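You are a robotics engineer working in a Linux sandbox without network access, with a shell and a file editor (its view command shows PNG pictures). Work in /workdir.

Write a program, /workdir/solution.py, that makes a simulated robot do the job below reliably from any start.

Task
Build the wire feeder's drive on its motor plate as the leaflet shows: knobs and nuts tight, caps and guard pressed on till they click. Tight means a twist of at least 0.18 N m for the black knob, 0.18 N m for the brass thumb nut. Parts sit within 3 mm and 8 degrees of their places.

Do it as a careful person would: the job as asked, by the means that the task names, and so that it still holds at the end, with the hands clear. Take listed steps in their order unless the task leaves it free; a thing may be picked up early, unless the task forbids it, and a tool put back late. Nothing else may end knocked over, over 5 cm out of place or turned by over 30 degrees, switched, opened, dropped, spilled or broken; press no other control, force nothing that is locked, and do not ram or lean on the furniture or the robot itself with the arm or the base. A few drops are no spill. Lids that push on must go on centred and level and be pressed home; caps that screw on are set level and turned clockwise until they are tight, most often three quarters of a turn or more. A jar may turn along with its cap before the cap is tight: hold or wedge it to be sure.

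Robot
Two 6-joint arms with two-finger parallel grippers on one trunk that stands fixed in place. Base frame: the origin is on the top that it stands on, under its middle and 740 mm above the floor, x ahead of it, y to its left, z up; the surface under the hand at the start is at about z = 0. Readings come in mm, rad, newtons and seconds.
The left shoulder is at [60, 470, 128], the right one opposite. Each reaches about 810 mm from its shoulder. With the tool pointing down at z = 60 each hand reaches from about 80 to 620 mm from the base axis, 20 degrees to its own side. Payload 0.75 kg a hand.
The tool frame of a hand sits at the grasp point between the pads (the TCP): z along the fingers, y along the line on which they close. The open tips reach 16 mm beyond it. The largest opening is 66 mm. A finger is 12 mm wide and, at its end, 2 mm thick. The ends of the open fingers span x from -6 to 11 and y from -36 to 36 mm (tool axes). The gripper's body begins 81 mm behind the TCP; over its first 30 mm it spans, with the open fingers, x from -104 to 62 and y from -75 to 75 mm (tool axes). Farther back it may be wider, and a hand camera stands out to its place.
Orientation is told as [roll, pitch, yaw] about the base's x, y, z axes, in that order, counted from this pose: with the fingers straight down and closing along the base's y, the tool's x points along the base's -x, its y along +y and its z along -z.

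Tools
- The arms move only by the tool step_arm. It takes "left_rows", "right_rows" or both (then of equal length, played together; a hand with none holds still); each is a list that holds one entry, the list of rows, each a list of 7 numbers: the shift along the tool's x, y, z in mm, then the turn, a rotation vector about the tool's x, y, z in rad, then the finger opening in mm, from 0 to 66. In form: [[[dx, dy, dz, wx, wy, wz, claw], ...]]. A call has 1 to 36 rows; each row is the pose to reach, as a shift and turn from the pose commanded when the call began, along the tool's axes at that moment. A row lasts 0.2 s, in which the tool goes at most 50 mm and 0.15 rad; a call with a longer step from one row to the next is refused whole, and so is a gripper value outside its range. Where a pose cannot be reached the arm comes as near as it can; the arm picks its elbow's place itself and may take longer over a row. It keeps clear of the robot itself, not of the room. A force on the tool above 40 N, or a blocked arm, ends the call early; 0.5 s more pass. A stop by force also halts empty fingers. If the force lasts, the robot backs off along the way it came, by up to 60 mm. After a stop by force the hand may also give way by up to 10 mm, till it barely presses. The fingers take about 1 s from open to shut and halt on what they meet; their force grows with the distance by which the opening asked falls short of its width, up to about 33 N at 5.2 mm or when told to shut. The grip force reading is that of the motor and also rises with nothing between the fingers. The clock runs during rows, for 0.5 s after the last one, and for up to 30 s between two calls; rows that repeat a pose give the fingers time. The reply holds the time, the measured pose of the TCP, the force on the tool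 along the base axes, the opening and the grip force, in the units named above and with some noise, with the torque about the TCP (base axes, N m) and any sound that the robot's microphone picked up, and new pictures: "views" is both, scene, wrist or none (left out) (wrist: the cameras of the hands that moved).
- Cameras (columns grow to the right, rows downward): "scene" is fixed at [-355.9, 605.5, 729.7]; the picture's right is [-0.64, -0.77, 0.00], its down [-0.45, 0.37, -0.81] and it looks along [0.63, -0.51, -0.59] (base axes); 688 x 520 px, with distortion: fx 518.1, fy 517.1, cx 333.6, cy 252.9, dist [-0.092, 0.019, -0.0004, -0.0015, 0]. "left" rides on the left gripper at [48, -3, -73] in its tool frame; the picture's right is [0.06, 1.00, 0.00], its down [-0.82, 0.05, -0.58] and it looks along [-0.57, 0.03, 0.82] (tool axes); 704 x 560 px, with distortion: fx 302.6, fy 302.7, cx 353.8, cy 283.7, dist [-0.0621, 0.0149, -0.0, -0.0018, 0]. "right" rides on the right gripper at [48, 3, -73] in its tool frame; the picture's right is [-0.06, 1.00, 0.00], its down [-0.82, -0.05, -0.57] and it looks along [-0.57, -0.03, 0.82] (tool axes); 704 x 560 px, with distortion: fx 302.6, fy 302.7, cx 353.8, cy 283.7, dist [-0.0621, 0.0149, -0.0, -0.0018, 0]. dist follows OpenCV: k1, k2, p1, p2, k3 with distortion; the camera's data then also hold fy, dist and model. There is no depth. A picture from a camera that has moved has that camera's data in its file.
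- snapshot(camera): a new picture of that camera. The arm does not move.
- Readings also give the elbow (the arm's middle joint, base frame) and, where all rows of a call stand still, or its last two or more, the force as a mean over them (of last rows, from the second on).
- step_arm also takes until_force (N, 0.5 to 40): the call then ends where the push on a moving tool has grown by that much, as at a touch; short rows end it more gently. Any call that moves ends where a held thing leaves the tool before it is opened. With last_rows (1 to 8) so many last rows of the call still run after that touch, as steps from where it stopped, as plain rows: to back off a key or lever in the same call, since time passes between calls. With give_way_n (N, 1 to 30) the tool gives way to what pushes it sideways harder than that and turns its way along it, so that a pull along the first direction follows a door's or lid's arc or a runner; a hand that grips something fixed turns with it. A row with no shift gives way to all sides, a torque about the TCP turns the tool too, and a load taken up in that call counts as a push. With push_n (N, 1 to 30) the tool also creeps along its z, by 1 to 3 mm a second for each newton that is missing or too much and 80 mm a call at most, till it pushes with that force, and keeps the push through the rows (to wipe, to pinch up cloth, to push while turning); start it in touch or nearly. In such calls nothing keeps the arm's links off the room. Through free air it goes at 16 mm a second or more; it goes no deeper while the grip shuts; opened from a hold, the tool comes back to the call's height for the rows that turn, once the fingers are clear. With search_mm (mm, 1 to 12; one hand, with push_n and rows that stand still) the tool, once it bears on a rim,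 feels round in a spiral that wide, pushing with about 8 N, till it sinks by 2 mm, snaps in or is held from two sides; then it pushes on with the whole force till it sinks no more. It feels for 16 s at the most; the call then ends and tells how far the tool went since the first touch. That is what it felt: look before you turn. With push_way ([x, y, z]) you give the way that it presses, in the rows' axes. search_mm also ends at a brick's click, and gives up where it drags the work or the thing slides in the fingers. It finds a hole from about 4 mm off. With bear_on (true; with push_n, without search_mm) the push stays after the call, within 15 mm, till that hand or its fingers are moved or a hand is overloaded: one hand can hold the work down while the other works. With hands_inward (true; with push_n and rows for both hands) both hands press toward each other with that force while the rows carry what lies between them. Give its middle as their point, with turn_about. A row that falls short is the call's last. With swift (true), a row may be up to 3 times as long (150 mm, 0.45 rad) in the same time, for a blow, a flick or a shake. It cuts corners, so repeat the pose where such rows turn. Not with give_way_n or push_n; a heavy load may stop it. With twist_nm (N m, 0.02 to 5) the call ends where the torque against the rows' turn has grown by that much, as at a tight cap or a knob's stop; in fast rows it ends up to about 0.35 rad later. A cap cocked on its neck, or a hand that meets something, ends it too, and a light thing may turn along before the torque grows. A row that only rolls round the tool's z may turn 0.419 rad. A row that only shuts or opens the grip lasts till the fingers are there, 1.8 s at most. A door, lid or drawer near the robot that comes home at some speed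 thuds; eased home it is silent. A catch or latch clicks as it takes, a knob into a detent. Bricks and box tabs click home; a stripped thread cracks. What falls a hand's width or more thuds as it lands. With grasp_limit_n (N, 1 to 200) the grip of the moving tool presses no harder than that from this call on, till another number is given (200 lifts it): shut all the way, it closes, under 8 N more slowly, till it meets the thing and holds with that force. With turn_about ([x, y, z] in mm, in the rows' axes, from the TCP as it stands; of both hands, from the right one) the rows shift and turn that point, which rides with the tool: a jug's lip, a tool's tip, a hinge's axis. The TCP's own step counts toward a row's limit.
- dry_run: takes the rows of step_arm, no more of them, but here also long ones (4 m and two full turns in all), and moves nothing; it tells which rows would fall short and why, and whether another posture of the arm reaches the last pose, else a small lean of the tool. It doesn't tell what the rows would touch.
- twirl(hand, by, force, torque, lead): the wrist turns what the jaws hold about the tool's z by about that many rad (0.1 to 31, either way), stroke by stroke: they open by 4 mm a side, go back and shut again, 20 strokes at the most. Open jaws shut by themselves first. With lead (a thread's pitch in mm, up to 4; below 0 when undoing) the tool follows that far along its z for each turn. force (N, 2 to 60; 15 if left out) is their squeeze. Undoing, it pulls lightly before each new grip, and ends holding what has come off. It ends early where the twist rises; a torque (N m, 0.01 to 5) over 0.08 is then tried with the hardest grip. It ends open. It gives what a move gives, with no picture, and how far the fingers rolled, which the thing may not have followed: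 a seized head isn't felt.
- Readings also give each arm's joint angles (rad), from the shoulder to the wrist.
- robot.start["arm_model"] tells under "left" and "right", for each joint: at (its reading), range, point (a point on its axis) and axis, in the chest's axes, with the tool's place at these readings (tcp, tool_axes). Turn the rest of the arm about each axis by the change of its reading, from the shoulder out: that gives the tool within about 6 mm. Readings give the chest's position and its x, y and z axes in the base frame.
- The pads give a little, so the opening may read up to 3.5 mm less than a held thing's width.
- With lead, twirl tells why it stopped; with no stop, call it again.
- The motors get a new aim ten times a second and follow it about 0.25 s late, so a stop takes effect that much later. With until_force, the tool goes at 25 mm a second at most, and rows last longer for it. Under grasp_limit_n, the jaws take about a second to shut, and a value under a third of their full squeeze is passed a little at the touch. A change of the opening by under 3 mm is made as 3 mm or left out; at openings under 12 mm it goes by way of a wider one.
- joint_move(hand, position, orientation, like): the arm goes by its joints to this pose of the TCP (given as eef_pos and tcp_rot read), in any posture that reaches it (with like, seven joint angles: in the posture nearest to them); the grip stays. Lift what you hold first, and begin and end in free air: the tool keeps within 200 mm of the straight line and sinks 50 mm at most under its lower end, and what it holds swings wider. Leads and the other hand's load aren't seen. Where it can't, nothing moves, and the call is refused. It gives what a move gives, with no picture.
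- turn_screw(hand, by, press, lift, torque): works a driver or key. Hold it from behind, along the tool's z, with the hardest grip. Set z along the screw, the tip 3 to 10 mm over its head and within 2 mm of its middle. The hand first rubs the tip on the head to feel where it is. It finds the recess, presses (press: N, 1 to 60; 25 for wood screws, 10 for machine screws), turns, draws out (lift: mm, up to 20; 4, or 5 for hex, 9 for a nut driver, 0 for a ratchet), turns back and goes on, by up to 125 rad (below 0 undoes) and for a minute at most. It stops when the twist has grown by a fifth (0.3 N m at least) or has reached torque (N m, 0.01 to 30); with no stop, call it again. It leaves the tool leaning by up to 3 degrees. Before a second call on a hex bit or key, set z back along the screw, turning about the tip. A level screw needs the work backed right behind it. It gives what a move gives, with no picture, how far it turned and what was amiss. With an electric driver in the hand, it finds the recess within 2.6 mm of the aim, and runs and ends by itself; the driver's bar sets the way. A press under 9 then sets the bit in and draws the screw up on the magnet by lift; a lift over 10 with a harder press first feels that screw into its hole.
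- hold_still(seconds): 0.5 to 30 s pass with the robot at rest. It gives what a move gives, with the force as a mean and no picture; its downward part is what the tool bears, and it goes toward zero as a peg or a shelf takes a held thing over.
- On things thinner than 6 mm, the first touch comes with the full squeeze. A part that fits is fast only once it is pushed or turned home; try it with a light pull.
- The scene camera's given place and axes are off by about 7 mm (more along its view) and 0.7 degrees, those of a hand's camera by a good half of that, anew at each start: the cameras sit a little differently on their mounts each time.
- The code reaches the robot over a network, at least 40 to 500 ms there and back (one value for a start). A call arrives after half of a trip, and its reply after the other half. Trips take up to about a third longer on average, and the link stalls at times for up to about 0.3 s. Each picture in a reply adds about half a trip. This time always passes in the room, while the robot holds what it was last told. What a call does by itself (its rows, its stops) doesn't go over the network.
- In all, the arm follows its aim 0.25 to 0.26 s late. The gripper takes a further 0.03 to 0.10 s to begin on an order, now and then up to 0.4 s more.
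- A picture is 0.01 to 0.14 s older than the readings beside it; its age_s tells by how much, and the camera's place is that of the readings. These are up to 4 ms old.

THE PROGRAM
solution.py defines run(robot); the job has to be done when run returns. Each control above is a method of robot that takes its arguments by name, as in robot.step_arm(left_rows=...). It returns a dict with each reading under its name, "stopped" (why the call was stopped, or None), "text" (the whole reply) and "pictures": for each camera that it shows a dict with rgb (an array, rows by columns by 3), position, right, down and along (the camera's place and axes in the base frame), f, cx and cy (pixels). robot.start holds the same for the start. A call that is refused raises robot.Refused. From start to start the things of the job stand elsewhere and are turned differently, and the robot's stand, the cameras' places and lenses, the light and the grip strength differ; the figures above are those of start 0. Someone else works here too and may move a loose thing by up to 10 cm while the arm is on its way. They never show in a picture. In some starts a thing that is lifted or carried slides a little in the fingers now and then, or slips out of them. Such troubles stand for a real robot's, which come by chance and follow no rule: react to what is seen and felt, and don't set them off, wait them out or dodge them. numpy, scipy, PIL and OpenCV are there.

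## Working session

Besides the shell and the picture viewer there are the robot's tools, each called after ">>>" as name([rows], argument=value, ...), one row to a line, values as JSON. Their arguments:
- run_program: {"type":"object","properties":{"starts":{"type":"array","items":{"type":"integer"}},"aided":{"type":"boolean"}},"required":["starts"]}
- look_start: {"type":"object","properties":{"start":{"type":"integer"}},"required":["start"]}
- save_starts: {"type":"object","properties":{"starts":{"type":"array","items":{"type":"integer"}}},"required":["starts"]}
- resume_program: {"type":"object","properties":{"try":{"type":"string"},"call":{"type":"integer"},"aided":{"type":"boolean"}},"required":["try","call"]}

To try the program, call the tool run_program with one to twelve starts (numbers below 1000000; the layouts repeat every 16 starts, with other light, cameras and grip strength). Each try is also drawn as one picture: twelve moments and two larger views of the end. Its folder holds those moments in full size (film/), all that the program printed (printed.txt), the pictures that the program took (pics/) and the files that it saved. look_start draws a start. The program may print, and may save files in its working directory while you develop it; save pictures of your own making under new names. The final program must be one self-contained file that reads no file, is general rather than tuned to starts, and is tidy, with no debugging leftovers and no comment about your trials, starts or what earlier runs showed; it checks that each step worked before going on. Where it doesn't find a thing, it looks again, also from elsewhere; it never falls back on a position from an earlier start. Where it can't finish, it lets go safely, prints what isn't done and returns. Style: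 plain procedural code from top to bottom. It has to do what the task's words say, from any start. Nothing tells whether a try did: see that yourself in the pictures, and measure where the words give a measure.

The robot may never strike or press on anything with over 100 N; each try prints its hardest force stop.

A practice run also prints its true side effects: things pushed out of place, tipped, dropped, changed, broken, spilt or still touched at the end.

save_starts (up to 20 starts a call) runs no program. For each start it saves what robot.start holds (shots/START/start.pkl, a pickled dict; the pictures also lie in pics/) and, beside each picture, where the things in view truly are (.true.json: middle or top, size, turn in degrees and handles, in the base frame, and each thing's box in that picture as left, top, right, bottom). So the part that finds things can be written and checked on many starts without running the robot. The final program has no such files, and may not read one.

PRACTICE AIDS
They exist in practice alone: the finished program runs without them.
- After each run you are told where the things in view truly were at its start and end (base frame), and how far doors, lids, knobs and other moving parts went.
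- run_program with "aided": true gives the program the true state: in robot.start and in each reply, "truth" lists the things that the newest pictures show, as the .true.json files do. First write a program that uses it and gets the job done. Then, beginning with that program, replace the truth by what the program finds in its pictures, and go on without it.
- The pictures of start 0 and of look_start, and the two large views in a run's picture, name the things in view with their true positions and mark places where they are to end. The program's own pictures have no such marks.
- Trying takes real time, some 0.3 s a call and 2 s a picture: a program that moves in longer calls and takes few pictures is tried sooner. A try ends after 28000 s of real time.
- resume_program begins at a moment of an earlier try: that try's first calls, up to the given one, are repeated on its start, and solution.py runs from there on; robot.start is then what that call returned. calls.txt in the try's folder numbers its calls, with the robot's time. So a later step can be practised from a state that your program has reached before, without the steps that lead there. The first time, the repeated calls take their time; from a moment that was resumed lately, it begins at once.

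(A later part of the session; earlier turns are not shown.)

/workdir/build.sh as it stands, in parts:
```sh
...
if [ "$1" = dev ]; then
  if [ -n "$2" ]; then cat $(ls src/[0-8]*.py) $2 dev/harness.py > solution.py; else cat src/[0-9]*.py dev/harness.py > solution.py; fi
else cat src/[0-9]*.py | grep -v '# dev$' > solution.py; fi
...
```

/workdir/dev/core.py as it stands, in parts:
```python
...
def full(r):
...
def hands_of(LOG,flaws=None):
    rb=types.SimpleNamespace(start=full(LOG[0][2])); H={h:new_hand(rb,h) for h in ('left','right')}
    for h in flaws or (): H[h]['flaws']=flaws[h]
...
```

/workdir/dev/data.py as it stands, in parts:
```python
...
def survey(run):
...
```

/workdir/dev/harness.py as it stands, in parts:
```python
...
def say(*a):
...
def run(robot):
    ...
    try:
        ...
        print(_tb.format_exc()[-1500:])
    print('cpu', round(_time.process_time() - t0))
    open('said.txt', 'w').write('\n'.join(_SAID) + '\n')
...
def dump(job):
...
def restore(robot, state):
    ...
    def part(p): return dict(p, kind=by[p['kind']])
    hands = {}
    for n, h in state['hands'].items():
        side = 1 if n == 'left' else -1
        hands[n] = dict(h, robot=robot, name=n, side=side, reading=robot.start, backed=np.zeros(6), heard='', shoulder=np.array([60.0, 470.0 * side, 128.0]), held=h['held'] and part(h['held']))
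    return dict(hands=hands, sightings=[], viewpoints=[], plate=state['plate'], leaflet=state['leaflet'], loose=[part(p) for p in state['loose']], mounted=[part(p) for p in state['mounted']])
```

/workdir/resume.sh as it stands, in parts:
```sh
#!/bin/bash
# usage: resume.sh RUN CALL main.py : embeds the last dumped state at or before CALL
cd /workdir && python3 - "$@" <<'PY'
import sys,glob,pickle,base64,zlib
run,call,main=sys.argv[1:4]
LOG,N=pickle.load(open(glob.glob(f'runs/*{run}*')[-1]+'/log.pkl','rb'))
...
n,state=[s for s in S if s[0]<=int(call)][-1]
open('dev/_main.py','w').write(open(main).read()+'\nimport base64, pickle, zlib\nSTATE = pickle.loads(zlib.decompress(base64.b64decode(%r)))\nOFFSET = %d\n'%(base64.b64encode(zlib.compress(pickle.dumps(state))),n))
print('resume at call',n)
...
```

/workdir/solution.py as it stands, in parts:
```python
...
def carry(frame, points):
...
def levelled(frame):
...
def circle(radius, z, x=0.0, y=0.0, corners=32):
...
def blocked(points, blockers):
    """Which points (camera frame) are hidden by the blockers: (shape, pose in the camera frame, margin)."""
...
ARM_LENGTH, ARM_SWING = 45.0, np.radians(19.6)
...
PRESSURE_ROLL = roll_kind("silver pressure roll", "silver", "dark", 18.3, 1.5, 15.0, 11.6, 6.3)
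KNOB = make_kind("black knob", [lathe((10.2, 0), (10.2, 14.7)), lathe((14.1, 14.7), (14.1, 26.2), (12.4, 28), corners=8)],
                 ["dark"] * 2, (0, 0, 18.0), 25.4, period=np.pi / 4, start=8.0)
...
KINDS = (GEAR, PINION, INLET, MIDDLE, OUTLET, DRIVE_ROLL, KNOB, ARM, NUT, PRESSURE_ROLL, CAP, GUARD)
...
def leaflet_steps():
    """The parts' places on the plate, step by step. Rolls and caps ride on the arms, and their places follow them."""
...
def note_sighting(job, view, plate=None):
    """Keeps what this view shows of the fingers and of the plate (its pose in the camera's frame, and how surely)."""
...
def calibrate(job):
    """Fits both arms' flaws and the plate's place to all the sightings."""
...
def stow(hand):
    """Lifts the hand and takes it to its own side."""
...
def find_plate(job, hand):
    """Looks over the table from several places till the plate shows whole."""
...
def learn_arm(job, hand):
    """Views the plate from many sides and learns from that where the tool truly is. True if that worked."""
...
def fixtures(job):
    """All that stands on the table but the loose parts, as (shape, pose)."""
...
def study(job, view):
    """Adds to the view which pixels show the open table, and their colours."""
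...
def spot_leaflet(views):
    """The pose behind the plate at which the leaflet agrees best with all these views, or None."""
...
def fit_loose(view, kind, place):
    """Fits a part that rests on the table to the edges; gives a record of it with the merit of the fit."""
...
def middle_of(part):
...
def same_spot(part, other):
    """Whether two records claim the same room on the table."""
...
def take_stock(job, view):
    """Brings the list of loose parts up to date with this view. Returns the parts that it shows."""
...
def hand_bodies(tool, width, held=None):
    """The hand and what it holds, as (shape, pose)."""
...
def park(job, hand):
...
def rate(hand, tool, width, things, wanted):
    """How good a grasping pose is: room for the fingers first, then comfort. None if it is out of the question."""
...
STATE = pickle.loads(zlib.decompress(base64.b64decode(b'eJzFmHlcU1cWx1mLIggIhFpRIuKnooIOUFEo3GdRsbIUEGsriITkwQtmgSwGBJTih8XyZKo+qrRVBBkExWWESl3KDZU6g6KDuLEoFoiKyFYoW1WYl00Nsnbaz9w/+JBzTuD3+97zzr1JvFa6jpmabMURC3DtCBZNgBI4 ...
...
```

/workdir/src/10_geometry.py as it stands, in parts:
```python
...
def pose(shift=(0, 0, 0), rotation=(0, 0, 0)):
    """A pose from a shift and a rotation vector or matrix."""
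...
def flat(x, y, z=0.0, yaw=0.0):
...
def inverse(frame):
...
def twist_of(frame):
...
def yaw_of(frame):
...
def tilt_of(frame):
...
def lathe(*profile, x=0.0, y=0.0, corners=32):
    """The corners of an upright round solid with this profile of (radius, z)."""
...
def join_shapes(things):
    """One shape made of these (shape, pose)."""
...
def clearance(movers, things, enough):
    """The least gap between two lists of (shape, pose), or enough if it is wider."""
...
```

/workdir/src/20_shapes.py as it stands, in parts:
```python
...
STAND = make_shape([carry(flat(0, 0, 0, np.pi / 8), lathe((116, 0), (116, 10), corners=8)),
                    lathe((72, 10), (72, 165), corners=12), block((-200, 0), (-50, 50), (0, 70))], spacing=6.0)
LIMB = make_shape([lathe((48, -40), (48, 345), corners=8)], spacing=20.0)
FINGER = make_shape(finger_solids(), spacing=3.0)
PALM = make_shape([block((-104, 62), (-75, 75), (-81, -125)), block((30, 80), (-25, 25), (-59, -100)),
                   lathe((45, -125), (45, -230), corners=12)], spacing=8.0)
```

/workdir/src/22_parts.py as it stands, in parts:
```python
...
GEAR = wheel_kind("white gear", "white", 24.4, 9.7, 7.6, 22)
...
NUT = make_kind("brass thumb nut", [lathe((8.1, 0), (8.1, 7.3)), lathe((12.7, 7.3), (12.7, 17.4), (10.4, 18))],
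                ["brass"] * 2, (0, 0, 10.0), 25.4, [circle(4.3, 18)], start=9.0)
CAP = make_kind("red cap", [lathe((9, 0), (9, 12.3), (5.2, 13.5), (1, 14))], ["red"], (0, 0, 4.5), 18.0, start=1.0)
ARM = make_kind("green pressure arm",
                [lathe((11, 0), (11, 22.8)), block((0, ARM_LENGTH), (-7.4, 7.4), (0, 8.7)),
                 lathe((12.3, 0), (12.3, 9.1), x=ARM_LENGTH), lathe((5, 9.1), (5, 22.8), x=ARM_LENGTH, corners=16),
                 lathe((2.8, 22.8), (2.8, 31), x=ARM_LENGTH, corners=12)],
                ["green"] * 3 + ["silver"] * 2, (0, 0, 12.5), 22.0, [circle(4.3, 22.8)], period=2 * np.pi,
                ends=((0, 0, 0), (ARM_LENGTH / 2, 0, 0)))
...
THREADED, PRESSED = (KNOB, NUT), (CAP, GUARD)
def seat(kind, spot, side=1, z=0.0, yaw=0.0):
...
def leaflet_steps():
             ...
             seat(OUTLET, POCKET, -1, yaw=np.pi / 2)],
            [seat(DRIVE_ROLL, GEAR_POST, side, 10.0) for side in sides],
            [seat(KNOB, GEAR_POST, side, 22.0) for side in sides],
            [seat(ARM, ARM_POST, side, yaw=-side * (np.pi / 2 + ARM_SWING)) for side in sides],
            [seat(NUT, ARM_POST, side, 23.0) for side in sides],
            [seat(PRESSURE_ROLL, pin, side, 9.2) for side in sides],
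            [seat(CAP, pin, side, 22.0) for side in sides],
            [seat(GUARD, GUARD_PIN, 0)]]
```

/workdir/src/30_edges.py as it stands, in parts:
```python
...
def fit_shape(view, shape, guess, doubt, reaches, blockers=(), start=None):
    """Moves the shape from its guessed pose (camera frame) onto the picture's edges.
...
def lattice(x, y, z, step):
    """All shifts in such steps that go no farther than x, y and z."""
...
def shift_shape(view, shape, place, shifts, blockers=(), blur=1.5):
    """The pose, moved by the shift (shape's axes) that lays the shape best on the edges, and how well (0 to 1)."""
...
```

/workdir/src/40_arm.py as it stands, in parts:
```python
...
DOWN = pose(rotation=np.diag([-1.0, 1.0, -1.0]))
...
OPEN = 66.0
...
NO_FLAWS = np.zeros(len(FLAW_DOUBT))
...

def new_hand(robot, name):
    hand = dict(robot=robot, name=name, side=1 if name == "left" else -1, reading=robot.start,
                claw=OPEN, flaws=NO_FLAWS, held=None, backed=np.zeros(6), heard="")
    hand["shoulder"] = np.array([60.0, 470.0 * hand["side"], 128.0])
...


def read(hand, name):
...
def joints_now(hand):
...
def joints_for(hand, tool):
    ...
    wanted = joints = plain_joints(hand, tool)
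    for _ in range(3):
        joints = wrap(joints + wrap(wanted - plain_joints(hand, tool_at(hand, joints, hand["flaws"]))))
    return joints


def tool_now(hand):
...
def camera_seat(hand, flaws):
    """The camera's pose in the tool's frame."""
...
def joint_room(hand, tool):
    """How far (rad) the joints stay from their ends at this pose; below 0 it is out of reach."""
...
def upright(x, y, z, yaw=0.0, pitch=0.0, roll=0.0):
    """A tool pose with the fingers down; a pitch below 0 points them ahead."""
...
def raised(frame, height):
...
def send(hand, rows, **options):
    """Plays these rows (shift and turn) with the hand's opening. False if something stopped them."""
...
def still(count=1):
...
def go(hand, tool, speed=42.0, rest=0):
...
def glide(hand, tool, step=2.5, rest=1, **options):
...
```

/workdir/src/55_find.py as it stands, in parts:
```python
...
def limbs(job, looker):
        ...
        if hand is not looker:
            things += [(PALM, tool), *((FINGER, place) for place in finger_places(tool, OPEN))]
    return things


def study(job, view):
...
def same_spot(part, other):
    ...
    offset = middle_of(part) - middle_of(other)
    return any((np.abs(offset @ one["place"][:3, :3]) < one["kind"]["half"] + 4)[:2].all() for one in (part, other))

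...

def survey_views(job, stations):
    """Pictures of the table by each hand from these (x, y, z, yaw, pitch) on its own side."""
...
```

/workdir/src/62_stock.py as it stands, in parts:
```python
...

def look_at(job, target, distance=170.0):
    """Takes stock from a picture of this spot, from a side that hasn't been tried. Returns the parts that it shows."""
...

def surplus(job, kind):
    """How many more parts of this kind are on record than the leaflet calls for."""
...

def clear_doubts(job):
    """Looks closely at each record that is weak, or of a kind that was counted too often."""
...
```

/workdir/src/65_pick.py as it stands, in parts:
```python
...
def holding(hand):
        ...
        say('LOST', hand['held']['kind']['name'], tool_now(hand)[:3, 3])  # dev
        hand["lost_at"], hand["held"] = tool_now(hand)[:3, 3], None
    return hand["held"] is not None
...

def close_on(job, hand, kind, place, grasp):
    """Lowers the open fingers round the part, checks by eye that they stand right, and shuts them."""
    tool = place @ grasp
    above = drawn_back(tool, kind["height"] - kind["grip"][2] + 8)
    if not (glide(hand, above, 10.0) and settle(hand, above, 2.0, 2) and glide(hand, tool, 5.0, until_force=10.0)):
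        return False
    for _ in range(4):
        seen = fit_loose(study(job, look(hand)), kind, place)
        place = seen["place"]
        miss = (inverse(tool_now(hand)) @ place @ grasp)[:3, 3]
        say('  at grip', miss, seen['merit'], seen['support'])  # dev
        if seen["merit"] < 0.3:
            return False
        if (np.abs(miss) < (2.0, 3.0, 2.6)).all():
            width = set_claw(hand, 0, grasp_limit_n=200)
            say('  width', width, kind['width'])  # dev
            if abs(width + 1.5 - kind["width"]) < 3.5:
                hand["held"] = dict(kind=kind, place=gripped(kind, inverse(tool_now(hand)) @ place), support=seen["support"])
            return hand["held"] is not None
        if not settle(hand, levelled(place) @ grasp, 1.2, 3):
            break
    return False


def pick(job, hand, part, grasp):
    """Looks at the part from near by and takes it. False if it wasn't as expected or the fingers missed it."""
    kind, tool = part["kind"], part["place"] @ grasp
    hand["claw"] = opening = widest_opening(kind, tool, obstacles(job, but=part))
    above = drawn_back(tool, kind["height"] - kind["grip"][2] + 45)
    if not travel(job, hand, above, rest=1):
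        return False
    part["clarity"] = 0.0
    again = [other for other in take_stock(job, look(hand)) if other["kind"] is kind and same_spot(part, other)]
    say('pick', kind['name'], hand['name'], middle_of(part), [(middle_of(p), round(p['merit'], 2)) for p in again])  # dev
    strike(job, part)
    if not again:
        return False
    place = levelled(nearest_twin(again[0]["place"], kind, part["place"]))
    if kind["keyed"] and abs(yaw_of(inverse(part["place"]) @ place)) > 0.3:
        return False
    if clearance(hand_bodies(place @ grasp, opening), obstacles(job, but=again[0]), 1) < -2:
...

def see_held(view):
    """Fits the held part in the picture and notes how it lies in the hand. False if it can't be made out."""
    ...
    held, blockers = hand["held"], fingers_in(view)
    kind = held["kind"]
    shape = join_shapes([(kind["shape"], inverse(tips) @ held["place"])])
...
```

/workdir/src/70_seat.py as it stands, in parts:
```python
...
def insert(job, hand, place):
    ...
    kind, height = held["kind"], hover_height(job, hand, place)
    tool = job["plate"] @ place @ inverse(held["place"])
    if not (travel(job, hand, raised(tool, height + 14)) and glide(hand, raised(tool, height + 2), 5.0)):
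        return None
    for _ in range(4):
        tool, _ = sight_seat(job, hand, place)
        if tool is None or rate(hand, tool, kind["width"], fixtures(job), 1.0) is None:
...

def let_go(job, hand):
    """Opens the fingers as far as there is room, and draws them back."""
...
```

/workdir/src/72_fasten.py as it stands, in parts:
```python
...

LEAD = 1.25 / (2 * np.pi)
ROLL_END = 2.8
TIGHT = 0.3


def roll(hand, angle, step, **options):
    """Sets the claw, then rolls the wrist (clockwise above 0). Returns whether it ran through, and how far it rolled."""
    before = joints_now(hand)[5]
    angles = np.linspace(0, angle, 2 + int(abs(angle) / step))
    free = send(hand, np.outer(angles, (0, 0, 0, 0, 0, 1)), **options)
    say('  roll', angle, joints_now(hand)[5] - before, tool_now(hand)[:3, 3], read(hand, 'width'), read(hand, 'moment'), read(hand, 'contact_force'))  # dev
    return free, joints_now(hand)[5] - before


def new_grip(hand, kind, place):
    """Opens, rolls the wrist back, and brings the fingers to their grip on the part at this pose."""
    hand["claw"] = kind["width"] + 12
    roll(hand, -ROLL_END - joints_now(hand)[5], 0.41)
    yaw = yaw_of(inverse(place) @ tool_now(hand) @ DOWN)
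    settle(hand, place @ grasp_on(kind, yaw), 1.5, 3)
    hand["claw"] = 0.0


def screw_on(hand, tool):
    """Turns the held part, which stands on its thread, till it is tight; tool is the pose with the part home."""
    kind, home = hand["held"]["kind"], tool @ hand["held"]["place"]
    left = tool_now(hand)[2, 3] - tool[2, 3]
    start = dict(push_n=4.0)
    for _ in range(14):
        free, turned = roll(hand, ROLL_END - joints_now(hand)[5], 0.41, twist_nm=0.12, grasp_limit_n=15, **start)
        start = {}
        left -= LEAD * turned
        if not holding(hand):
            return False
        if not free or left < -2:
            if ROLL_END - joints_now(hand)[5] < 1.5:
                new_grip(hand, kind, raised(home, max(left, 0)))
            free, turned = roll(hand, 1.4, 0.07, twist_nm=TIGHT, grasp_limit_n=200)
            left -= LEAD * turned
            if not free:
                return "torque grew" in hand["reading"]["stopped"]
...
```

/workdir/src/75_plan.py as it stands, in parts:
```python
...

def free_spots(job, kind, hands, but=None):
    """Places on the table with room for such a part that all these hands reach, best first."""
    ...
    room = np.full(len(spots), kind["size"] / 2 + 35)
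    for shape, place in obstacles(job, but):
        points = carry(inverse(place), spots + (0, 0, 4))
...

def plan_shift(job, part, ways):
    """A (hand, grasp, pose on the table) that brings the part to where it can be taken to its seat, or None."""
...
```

View /workdir/runs/021_start2/film.png

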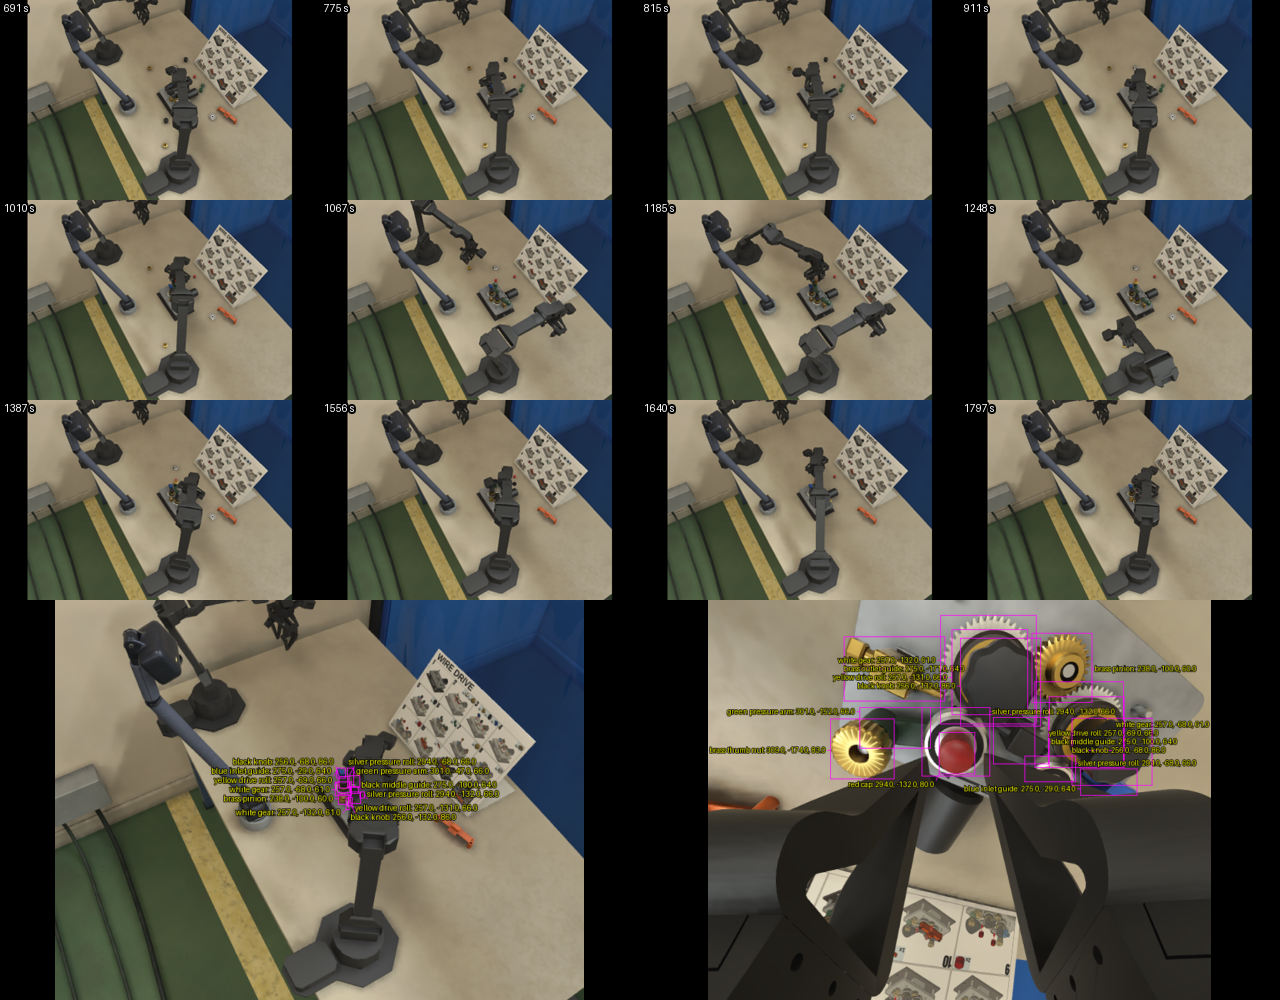

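```bash
cd /workdir; python3 - <<'E'
def sub(p,a,b,n=1):
    s=open(p).read(); assert a in s,(p,a); open(p,'w').write(s.replace(a,b))
def cut(p,start,end,new):
    s=open(p).read(); a=s.index(start); b=s.index(end,a) if end else len(s); open(p,'w').write(s[:a]+new+s[b:])
sub('src/20_shapes.py','lathe((72, 10), (72, 165), corners=12)','lathe((88, 10), (88, 165), corners=12)')
sub('src/22_parts.py','side, 23.0)','side, 23.6)')
sub('src/22_parts.py','side, 9.2)','side, 10.0)')
sub('src/22_parts.py','seat(CAP, pin, side, 22.0)','seat(CAP, pin, side, 22.8)')
sub('src/22_parts.py','start=9.0','start=8.6')
sub('src/22_parts.py','18.0, start=1.0','18.0, start=0.8')
sub('src/55_find.py','''    return any((np.abs(offset @ one["place"][:3, :3]) < one["kind"]["half"] + 4)[:2].all() for one in (part, other))''',
'''    return (any((np.abs(offset @ one["place"][:3, :3]) < one["kind"]["half"] + 4)[:2].all() for one in (part, other))
            or clearance(*([(one["kind"]["shape"], one["place"])] for one in (part, other)), 0.0) < -3)''')
sub('src/55_find.py','''            things += [(PALM, tool), *((FINGER, place) for place in finger_places(tool, OPEN))]
''','''            things += [(PALM, tool), *((FINGER, place) for place in finger_places(tool, OPEN))]
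        if hand["held"]:
            things.append((hand["held"]["kind"]["shape"], tool @ hand["held"]["place"]))
''')
cut('src/55_find.py','def survey_views',None,'''def survey(job, stations):
    """Yields pictures of the table, taken by each hand from these (x, y, z, yaw, pitch) on its own side."""
    for hand in job["hands"].values():
        clear_way(job, hand)
        hand["claw"] = OPEN
        for x, y, z, yaw, pitch in stations:
            travel(job, hand, upright(x, y * hand["side"], z, yaw * hand["side"], pitch))
            yield dict(look(hand), limbs=limbs(job, hand))
''')
cut('src/72_fasten.py','LEAD =',None,'''LEAD = 1.25 / (2 * np.pi)
ROLL_END = 2.8
# The twist to be read at rest: well over the 0.18 N m asked for, as the wrist's friction is read with it.
TIGHT = 0.33


def roll(hand, angle, step, rest=0, **options):
    """Sets the claw, then rolls the wrist (clockwise above 0). Returns whether it ran through, and how far it rolled."""
    before = joints_now(hand)[5]
    angles = np.r_[np.linspace(0, angle, 2 + int(abs(angle) / step)), np.full(rest, angle)]
    free = send(hand, np.outer(angles, (0, 0, 0, 0, 0, 1)), **options)
    say('  roll', angle, joints_now(hand)[5] - before, tool_now(hand)[:3, 3], read(hand, 'width'), 'M%.3f' % read(hand, 'moment')[2], read(hand, 'contact_force'))  # dev
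    return free, joints_now(hand)[5] - before


def new_grip(hand, kind, place):
    """Opens, rolls the wrist back, and brings the fingers to their grip on the part at this pose."""
    hand["claw"] = kind["width"] + 12
    roll(hand, -ROLL_END - joints_now(hand)[5], 0.41)
    yaw = yaw_of(inverse(place) @ tool_now(hand) @ DOWN)
    settle(hand, place @ grasp_on(kind, yaw), 1.8, 3)
    hand["claw"] = 0.0


def tighten(hand):
    """Turns on in small steps with the hardest grip. True once the twist stays above TIGHT."""
    twist, swept = 0.0, 0.0
    while twist < TIGHT and swept < 1.6 and holding(hand):
        step = 0.14 if twist < 0.12 else 0.07
        roll(hand, step, step, rest=2, grasp_limit_n=200)
        twist, swept = read(hand, "moment")[2], swept + step
    return twist >= TIGHT


def screw_on(hand, tool):
    """Turns the held part, which stands on its thread, till it is tight; tool is the pose with the part home."""
    kind, home = hand["held"]["kind"], tool @ hand["held"]["place"]
    left = tool_now(hand)[2, 3] - tool[2, 3]
    start = dict(push_n=4.0)
    for _ in range(14):
        free, turned = roll(hand, ROLL_END - joints_now(hand)[5], 0.41, twist_nm=0.12, grasp_limit_n=15, **start)
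        start = {}
        left -= LEAD * turned
        if not free or left < -2:
            if holding(hand) and ROLL_END - joints_now(hand)[5] < 1.7:
                new_grip(hand, kind, raised(home, max(left, 0)))
                set_claw(hand, 0)
            if tighten(hand):
                return True
        if not holding(hand):
            return False
        new_grip(hand, kind, raised(home, max(left, 0)))
    return False


def press_down(hand):
    """Pushes along the fingers till a click is heard."""
    for force in (24.0, 30.0):
        if "snap" not in hand["heard"]:
            send(hand, still(8), push_n=force)
            say('  press', tool_now(hand)[:3, 3], read(hand, 'contact_force'), hand['heard'])  # dev
    return "snap" in hand["heard"]


def press_with_tips(job, hand, kind, place):
    """Presses on the top of a part that stands at this pose, with the fingers shut."""
    yaw = yaw_of(inverse(place) @ tool_now(hand) @ DOWN)
    tool = place @ pose((*kind["grip"][:2], kind["height"])) @ upright(0, 0, 0, yaw) @ pose((-2, 0, -16))
    set_claw(hand, 0)
    if settle(hand, raised(tool, 6), 1.0, 4):
        touch_down(hand, tool)
        press_down(hand)
    back_off(hand, 30)
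    set_claw(hand, OPEN)
    return "snap" in hand["heard"]


def fasten(job, hand, kind, tool):
    """Makes the held part fast on its seat as its kind calls for, and lets go. True if that was felt or heard."""
    home = tool @ hand["held"]["place"]
    fast = screw_on(hand, tool) if kind in THREADED else kind not in PRESSED or press_down(hand)
    let_go(job, hand, kind)
    return fast or (kind in PRESSED and press_with_tips(job, hand, kind, home))
''')
cut('src/70_seat.py','def let_go',None,'''def let_go(job, hand, kind):
    """Opens the fingers as far as there is room, and draws them back."""
    hand["held"] = None
    set_claw(hand, widest_opening(kind, tool_now(hand), obstacles(job)))
    back_off(hand, 40)


def examine(job, view, seat):
    """What the view shows at this seat: the part's pose in the plate's frame, or None if it isn't there."""
    kind, back = seat["kind"], inverse(camera_of(view))
    others = dict(job, mounted=[other for other in job["mounted"] if other is not seat])
    plate, _ = see_plate(others, view, fingers_in(view, 1.5) + [(kind["shape"], back @ job["plate"] @ seat["place"], 3.0)])
    blockers = fingers_in(view, 1.5) + [(join_shapes(assembly(others)), back @ plate, -0.7)]
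    guess = back @ plate @ seat["place"]
    yaws = [0] if not kind["period"] else np.arange(-0.12, 0.13, 0.04) if kind["keyed"] else np.arange(0, kind["period"], 0.15)
    doubt, fits = [0.5, 0.5, 1.0, 0.02, 0.02, 0.05 if kind["period"] else 0.001], []
    for heights in (lattice(0, 0, 1, 0.5), lattice(0, 0, 8, 0.5) + (0, 0, 9.5)):
        start, _ = max((shift_shape(view, kind["shape"], guess @ flat(0, 0, 0, yaw), heights, blockers) for yaw in yaws),
                       key=lambda found: found[1])
        fits.append(fit_shape(view, kind["shape"], start, doubt, (4, 3, 2, 1.5, 1.5), blockers))
    place, support, _ = fits[int(fits[1][1] > fits[0][1] + 0.08)]
    say('  examine', kind['name'], *[(twist_of(inverse(guess) @ f[0]) * (1, 1, 1, 57.3, 57.3, 57.3)).round(1).tolist() + [round(f[1], 2)] for f in fits])  # dev
    return inverse(back @ plate) @ place if support > (0.25 if kind is GEAR else 0.38) else None


def at_home(seat, place):
    """Whether a part at this pose on the plate sits as it should."""
    kind, offset = seat["kind"], inverse(seat["place"]) @ place
    turned = yaw_of(offset) * kind["keyed"]
    if kind is ARM and not -0.06 < -turned * seat["side"] < 0.02:
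        return False
    return np.linalg.norm(offset[:2, 3]) < 2.2 and offset[2, 3] < 2.5 and tilt_of(offset) < 0.1 and abs(turned) < 0.11
''')
sub('src/70_seat.py','''    tool = job["plate"] @ place @ inverse(held["place"])
    if not (travel''','''    tool = job["plate"] @ place @ inverse(held["place"])
    offset = (inverse(job["plate"] @ place) @ tool_now(hand) @ held["place"])[:3, 3]
    if kind in THREADED + PRESSED and np.linalg.norm(offset[:2]) < 3 and offset[2] < kind["start"] + 2.0:
        return raised(tool_now(hand), -offset[2])
    if not (travel''')
E
cat dev/plan*.py 2>/dev/null | head -50; ls dev
```

```text
_main.py
b.py
c.py
cal0.py
cal1.py
closeups.py
colstat.py
core.py
crops.py
crops2.py
data.py
det.py
f.sh
fing.py
fing2.py
fing3.py
fitplate.py
fr.py
g.py
h.py
harness.py
k.py
lib0.py
lib1.py
main1.py
main2.py
main3.py
main4.py
main5.py
main6.py
mont.py
obs0.pkl
ortho.py
platefits.pkl
poses1.pkl
pshapes.py
pshapes2.py
recal.py
show.py
t.py
tr.py
tuneparts.py
tuneplate.py
```

```bash
cd /workdir; cat > dev/ed.py <<'E'
def sub(p,a,b):
    p='/workdir/src/'+p; s=open(p).read(); assert a in s,(p,a); open(p,'w').write(s.replace(a,b))
def cut(p,start,end,new):
    p='/workdir/src/'+p; s=open(p).read(); a=s.index(start); b=s.index(end,a) if end else len(s); open(p,'w').write(s[:a]+new+s[b:])
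E
cd dev; python3 - <<'E'
from ed import *
cut('62_stock.py','def look_at','def surplus','''def view_spot(job, target, distance):
    """A picture of this spot from a side that hasn't been tried, or None if no hand gets there."""
    things, options = obstacles(job), []
    for hand in job["hands"].values():
        for yaw in np.radians(np.arange(0, 360, 30)):
            for pitch in (0.0, -0.3, -0.6, 0.25):
                tool = aiming(hand, target, distance, upright(0, 0, 0, yaw, pitch), row=170)
                rating = None if hand["held"] or tool[2, 3] < 70 else rate(hand, tool, OPEN, things, 15.0)
                if rating is None:
                    continue
                camera = tool @ camera_seat(hand, hand["flaws"])
                back = inverse(camera)
                hidden = blocked(carry(back, target + circle(25, 0, corners=8)),
                                 [(shape, back @ place, 2.0) for shape, place in fixtures(job)]).mean()
                known = sum(max(0, 1 - np.linalg.norm(camera[:3, 3] - eye) / 150) for eye in job["viewpoints"][-12:])
                way = np.linalg.norm(tool[:3, 3] - tool_now(hand)[:3, 3]) / 1000
                options.append((rating - 4 * hidden - known - way - 0.8 * abs(pitch + 0.1), hand, tool))
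    if not options:
        return None
    _, hand, tool = max(options, key=lambda option: option[0])
    clear_way(job, hand)
    hand["claw"] = OPEN
    travel(job, hand, tool, rest=1)
    view = look(hand)
    job["viewpoints"].append(camera_of(view)[:3, 3])
    return view


def look_at(job, target, distance=170.0):
    """Takes stock round this spot. Returns the parts that show there."""
    view = view_spot(job, target, distance)
    found = take_stock(job, view) if view else []
    say('look_at', view and view['hand']['name'], target, [(p['kind']['name'], middle_of(p)[:2].round().tolist(), round(p['merit'], 2)) for p in found if np.linalg.norm(middle_of(p) - target) < 60])  # dev
    return found


def look_again(job, part):
    """Replaces a record by what a close look at its spot shows."""
    part["clarity"] = 0.0
    found = look_at(job, middle_of(part))
    strike(job, part)
    for other in found:
        other["checked"] = other["clarity"] > 1.2 or same_spot(part, other)


''')
cut('62_stock.py','def clear_doubts',None,'''def clear_doubts(job, kinds):
    """Looks closely at each record of these kinds that is weak, or of a kind that was counted too often."""
    for _ in range(14):
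        missing = any(surplus(job, kind) < 0 for kind in kinds)
        doubtful = [part for part in job["loose"] if part["kind"] in kinds and not part.get("checked") and
                    (surplus(job, part["kind"]) > 0 or part["merit"] < (0.75 if missing else 0.5))]
        if not doubtful:
            return
        look_again(job, min(doubtful, key=lambda part: part["merit"]))
''')
sub('65_pick.py','''        hand["lost_at"], hand["held"] = tool_now(hand)[:3, 3], None''','''        hand["job"]["last_seen"][hand["held"]["kind"]["name"]] = tool_now(hand)[:3, 3] * (1, 1, 0)
        hand["held"] = None''')
sub('65_pick.py','''def close_on(''','''def on_plate(place):
    return place[2, 3] > 30


def shows_well(kind, support):
    """Whether so much support for its edges proves a part on the plate; teeth give little."""
    return support > (0.25 if kind is GEAR else 0.38)


def locate(job, view, kind, place):
    """The pose of a part that stands near this one, on the table or the plate, or None; and the fit's support."""
    if not on_plate(place):
        seen = fit_loose(study(job, view), kind, place)
        return seen["place"] if seen["merit"] > 0.3 else None, seen["support"]
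    back = inverse(camera_of(view))
    blockers = fingers_in(view, 2.0) + [(join_shapes(assembly(job)), back @ job["plate"], -0.7)]
    start, _ = shift_shape(view, kind["shape"], back @ place, lattice(2, 2, 2, 1.0), blockers)
    doubt = [2, 2, 2, 0.03, 0.03, 0.15 if kind["period"] else 0.001]
    seen, support, _ = fit_shape(view, kind["shape"], start, doubt, (4, 3, 2, 1.5, 1.5), blockers)
    return inverse(back) @ seen if shows_well(kind, support) else None, support


def level_at_grip(kind, place):
    return levelled(place @ pose(kind["grip"])) @ pose(-kind["grip"])


def close_on(''')
cut('65_pick.py','def close_on','def see_held','''def close_on(job, hand, kind, place, grasp):
    """Lowers the open fingers round the part, checks by eye that they stand right, and shuts them."""
    tool = level_at_grip(kind, place) @ grasp
    above = drawn_back(tool, kind["height"] - kind["grip"][2] + 8)
    if not (glide(hand, above, 10.0) and settle(hand, above, 2.0, 2) and glide(hand, tool, 5.0, until_force=10.0)):
        return False
    for _ in range(4):
        place, support = locate(job, look(hand), kind, place)
        if place is None:
            break
        tool = level_at_grip(kind, place) @ grasp
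        miss = (inverse(tool_now(hand)) @ tool)[:3, 3]
        say('  at grip', miss, support)  # dev
        if (np.abs(miss) < (2.0, 3.0, 2.6)).all():
            width = set_claw(hand, 0, grasp_limit_n=200)
            say('  width', width, kind['width'])  # dev
            if abs(width + 1.5 - kind["width"]) < 3.5:
                hand["held"] = dict(kind=kind, place=gripped(kind, inverse(tool_now(hand)) @ place), support=support)
            break
        if not settle(hand, tool, 1.2, 3):
            break
    return hand["held"] is not None


def pick(job, hand, part, grasp):
    """Looks at the part from near by and takes it. False if it wasn't as expected or the fingers missed it."""
    kind, place = part["kind"], part["place"]
    clear_way(job, hand)
    job["last_seen"][kind["name"]] = middle_of(part) * (1, 1, 0)
    hand["claw"] = opening = widest_opening(kind, place @ grasp, obstacles(job, but=part))
    above = drawn_back(level_at_grip(kind, place) @ grasp, kind["height"] - kind["grip"][2] + 45)
    if not travel(job, hand, above, rest=1):
        return False
    if not on_plate(place):
        part["clarity"] = 0.0
        again = [other for other in take_stock(job, look(hand)) if other["kind"] is kind and same_spot(part, other)]
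        say('pick', kind['name'], hand['name'], middle_of(part), [(middle_of(p), round(p['merit'], 2)) for p in again])  # dev
        strike(job, part)
        if not again:
            return False
        part, before, place = again[0], place, levelled(nearest_twin(again[0]["place"], kind, place))
        if kind["keyed"] and abs(yaw_of(inverse(before) @ place)) > 0.3:
            return False
        if clearance(hand_bodies(place @ grasp, opening), obstacles(job, but=part), 1) < -2:
            return False
    if close_on(job, hand, kind, place, grasp) or on_plate(place):
        strike(job, part)
    if not hand["held"]:
        set_claw(hand, opening)
        back_off(hand, 40)
    return hand["held"] is not None


''')
sub('70_seat.py','if support > (0.25 if kind is GEAR else 0.38) else None','if shows_well(kind, support) else None')
cut('75_plan.py','def plan_shift',None,'''def plan_spot(job, hand, kind, grasp, ways):
    """A pose on the table to which this hand can bring a part so held, and from which it can go to its seat."""
    things, plans = obstacles(job), []
    for spot in free_spots(job, kind, [hand, max(ways, key=lambda way: way[0])[1]])[:60:2]:
        for yaw in np.radians(np.arange(0, 360, 30)):
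            place = flat(*spot, yaw) @ pose(-kind["middle"] * (1, 1, 0))
            rating = rate(hand, place @ grasp, kind["width"] + 10, things, 12.0)
            if rating is not None:
                plans.append((rating + clearance([(kind["shape"], place)], things, 15.0) - 15, place))
        if sum(rating > 0 for rating, _ in plans) > 10:
            break
    places = [place for _, place in sorted(plans, key=lambda plan: -plan[0])[:25]]
    return next((place for place in places if plan_direct(job, dict(kind=kind, place=place), ways)), (places or [None])[0])


def plan_pick(job, part):
    """The hand and the grasp that take the part best, leaning if need be; both None if there is none."""
    picks = []
    for leans in LEANS:
        picks += [(rating, hand, grasp) for hand in job["hands"].values()
                  for rating, grasp in pick_options(job, hand, part, leans)[:1]]
        if picks and max(pick[0] for pick in picks) > GOOD_ENOUGH:
            break
    return max(picks, key=lambda pick: pick[0], default=(0, None, None))[1:]


def put_down(job, hand, ways):
    """Sets the held part down on a free spot of the table, from where one of these ways leads to its seat."""
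    held = hand["held"]
    kind, place = held["kind"], None
    for _ in range(3):
        place = plan_spot(job, hand, kind, inverse(held["place"]), ways)
        if place is None or not travel(job, hand, raised(place, 50) @ inverse(held["place"])) or not holding(hand):
            continue
        view = look(hand)
        see_held(view)
        take_stock(job, view)
        tool = place @ inverse(held["place"])
        say('put_down', hand['name'], twist_of(place))  # dev
        if clearance(hand_bodies(tool, kind["width"] + 10, held), obstacles(job), 3.0) < 2 or joint_room(hand, tool) < 0:
            continue
        if glide(hand, raised(tool, 14), 8.0) and holding(hand):
            touch_down(hand, raised(tool, -5), 5.0)
        if holding(hand):
            place = levelled(tool_now(hand) @ held["place"])
            let_go(job, hand, kind)
            job["loose"].append(dict(kind=kind, place=raised(place, -place[2, 3]), merit=1.0, clarity=0.0))
        return
''')
sub('75_plan.py','''    for _ in range(3):
        place = plan_spot(job, hand, kind, inverse(held["place"]), ways)
        if place is None or not travel(job, hand, raised(place, 50) @ inverse(held["place"])) or not holding(hand):
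            continue
''','''    for _ in range(3):
        place = plan_spot(job, hand, kind, inverse(held["place"]), ways) if holding(hand) else None
        if place is None or not travel(job, hand, raised(place, 50) @ inverse(held["place"])):
            continue
''')
sub('75_plan.py','kind, place = held["kind"], None','kind = held["kind"]')
sub('75_plan.py','def free_spots(job, kind, hands, but=None)','def free_spots(job, kind, hands)')
sub('75_plan.py','for shape, place in obstacles(job, but):','for shape, place in obstacles(job):')
sub('40_arm.py','''def new_hand(robot, name):
    hand = dict(robot=robot,''','''def new_hand(robot, name):
    hand = dict(robot=robot,''')
sub('65_pick.py','''        hand["job"]["last_seen"][hand["held"]["kind"]["name"]] = tool_now(hand)[:3, 3] * (1, 1, 0)
''','''        hand["last_seen"][hand["held"]["kind"]["name"]] = tool_now(hand)[:3, 3] * (1, 1, 0)
''')
sub('40_arm.py','''def new_hand(robot, name):
    hand = dict(robot=robot, name=name, side=1 if name == "left" else -1, reading=robot.start,
                claw=OPEN, flaws=NO_FLAWS, held=None, backed=np.zeros(6), heard="")''','''def new_hand(robot, name, last_seen):
    hand = dict(robot=robot, name=name, side=1 if name == "left" else -1, reading=robot.start,
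                claw=OPEN, flaws=NO_FLAWS, held=None, backed=np.zeros(6), heard="", last_seen=last_seen)''')
E
sed -i 's/new_hand(rb,h)/new_hand(rb,h,{})/' core.py
cat > ../src/90_main.py <<'E'


# ---------------------------------------------------------------- the job

STATIONS = ((260, 60, 270, 0, -0.75), (380, 290, 300, 0, -0.25), (260, 300, 310, 0, 0), (100, 270, 310, 0, 0.12))
OTHER_STATIONS = ((420, 120, 220, 0, -0.3), (230, 40, 200, -1.2, 0), (160, 200, 200, -1.5, -0.1), (330, 500, 230, 0, 0),
                  (470, 420, 220, 0, -0.3))


def prepare(job):
    """Finds the plate, learns the arms' flaws from it and takes stock of the table. True if that worked."""
    hands = list(job["hands"].values())
    for hand in hands:
        note_sighting(job, view_of(hand, hand["reading"]["pictures"][hand["name"]]))
    calibrate(job)
    for hand in hands:
        stow(hand)
    for hand in hands[::-1]:
        if find_plate(job, hand):
            break
        stow(hand)
    else:
        return False
    for hand in (hand, *(other for other in hands if other is not hand)):
        learnt = learn_arm(job, hand) or learn_arm(job, hand)
        stow(hand)
        if not learnt:
            return False
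    views = list(survey(job, STATIONS))
    job["leaflet"] = spot_leaflet(views)
    for view in views:
        take_stock(job, view)
    say(twist_of(job['plate']), [surplus(job, k) for k in KINDS])  # dev
    clear_doubts(job, KINDS)
    say([surplus(job, k) for k in KINDS])  # dev
    return True


def look_at_seat(job, seat):
    """The pose on the plate of the part at this seat as a fresh picture shows it, or None."""
    view = view_spot(job, carry(job["plate"] @ seat["place"], (0, 0, seat["kind"]["height"])), 135.0)
    return examine(job, view, seat) if view else None


def note_on_plate(job, kind, place):
    job["loose"].append(dict(kind=kind, place=job["plate"] @ place, merit=1.0, clarity=9.0, checked=True))


def search(job, seat):
    """Looks for a missing part: where it was last, then all over the table. True once none of its kind is missing."""
    kind = seat["kind"]

    def found():
        clear_doubts(job, (kind,))
        return surplus(job, kind) >= 0

    spot = job["last_seen"].get(kind["name"])
    say('search', kind['name'], spot)  # dev
    if spot is not None and np.linalg.norm((spot - carry(job["plate"], seat["place"][:3, 3]))[:2]) < 40:
        place = look_at_seat(job, seat)
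        if place is not None:
            note_on_plate(job, kind, place)
            return True
    for distance in () if spot is None else (200.0, 300.0, 250.0):
        look_at(job, spot, distance)
        if found():
            return True
    for stations in (STATIONS, OTHER_STATIONS):
        for view in survey(job, stations):
            take_stock(job, view)
            if surplus(job, kind) >= 0 and found():
                return True
    return False


def fetch(job, seat):
    """Gets a part for this seat into a hand. Returns that hand and the pose on the plate to bring it to, or None."""
    kind = seat["kind"]
    for _ in range(12):
        clear_doubts(job, (kind,))
        if surplus(job, kind) < 0 and not search(job, seat):
            return None
        ways = ways_to_seat(job, seat)
        parts = sorted((part for part in job["loose"] if part["kind"] is kind), key=lambda part: -part["merit"])
        parts = parts[:len(parts) - max(0, surplus(job, kind))]
        parts.sort(key=lambda part: -seat["side"] * part["place"][1, 3])
        parts = [part for part in parts if on_plate(part["place"])] or parts
        if not ways:
            return None
        for part in parts:
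            plan = plan_direct(job, part, ways)
            if plan:
                _, hand, grasp, place = plan
                say('direct', hand['name'], plan[0], max(w[0] for w in ways))  # dev
                if pick(job, hand, part, grasp):
                    return hand, place
                break
        else:
            hand, grasp = plan_pick(job, parts[0])
            say('shift', hand and hand['name'])  # dev
            if hand is None:
                look_again(job, parts[0])
            elif pick(job, hand, parts[0], grasp):
                put_down(job, hand, ways)
                if holding(hand):
                    return None
    return None


def follow_arm(job, seat):
    """Moves the seat of a pressure roll or cap to where its arm's pin stands."""
    arm = next(part for part in job["mounted"] if part["kind"] is ARM and part["side"] == seat["side"])
    seat["place"] = flat(*carry(arm["place"], (ARM_LENGTH, 0, 0))[:2], seat["place"][2, 3])


def mount(job, seat):
    """Puts a part in this seat and makes it fast. True once that was felt or heard, and seen."""
    kind = seat["kind"]
    if kind in (PRESSURE_ROLL, CAP):
        follow_arm(job, seat)
    for _ in range(7):
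        fetched = fetch(job, seat)
        if not fetched:
            return False
        hand, place = fetched
        hand["heard"] = ""
        tool = insert(job, hand, place)
        if not holding(hand):
            continue
        if tool is None:
            say('not inserted')  # dev
            put_down(job, hand, ways_to_seat(job, seat))
            if holding(hand):
                return False
            continue
        fast = fasten(job, hand, kind, tool)
        job["last_seen"][kind["name"]] = tool[:3, 3] * (1, 1, 0)
        place = examine(job, look(hand), seat)
        if place is None or not at_home(seat, place):
            place = look_at_seat(job, seat)
        say('mounted?', kind['name'], fast, place is not None and at_home(seat, place))  # dev
        if place is not None and fast and at_home(seat, place):
            if kind is ARM or kind is KNOB:
                seat["place"] = flat(*seat["place"][:3, 3], yaw_of(place))
            job["mounted"].append(seat)
            return True
        if place is not None:
            note_on_plate(job, kind, place)
    return False


def build(job):
    """Follows the leaflet. Returns the names of the parts that are not in their places."""
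    seats = sum(leaflet_steps(), [])
    if 'STATE' not in globals():  # dev
      if not prepare(job):  # dev
        return [seat["kind"]["name"] for seat in seats]  # dev
    dump(job)  # dev
    seats = seats[len(job['mounted']):]  # dev
    while seats and mount(job, seats[0]):
        seats.pop(0)
        dump(job)  # dev
    return [seat["kind"]["name"] for seat in seats]


def run(robot):
    last_seen = {}
    job = dict(hands={name: new_hand(robot, name, last_seen) for name in ("left", "right")} if 'STATE' not in globals() else None, last_seen=last_seen,
               sightings=[], plate=np.eye(4), leaflet=None, loose=[], mounted=[], viewpoints=[])
    job = restore(robot, STATE) if 'STATE' in globals() else job  # dev
    undone = build(job)
    for hand in job["hands"].values():
        park(job, hand)
    print("Not done: " + ", ".join(undone) if undone else "The drive is built.")
E
cd /workdir; python3 - <<'E'
s=open('dev/harness.py').read()
s=s.replace("    hands = {}\n","    hands, last_seen = {}, {}\n").replace("backed=np.zeros(6), heard='',","backed=np.zeros(6), heard='', last_seen=last_seen,").replace("return dict(hands=hands, sightings=[]","return dict(hands=hands, last_seen=last_seen, sightings=[]")
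s=s.replace("    print('cpu', round(_time.process_time() - t0))","    print('cpu', round(_time.process_time() - t0), '|', '; '.join(l[:60] for l in _SAID if any(w in l for w in ('LOST', 'SLID', 'search', 'not inserted', 'False', 'blocked', 'thud', 'crack')))[:900])")
open('dev/harness.py','w').write(s)
s=open('resume.sh').read()
s=s.replace("run,call,main=sys.argv[1:4]","run,call,main=(sys.argv[1:4]+['src/90_main.py'])[:3]").replace("open(main).read()+","(open('src/90_main.py').read() if main!='src/90_main.py' else '')+open(main).read()+")
open('resume.sh','w').write(s)
E
./build.sh dev; python3 -m pyflakes solution.py 2>&1 | head
```

```text
python3.13: No module named pyflakes
```

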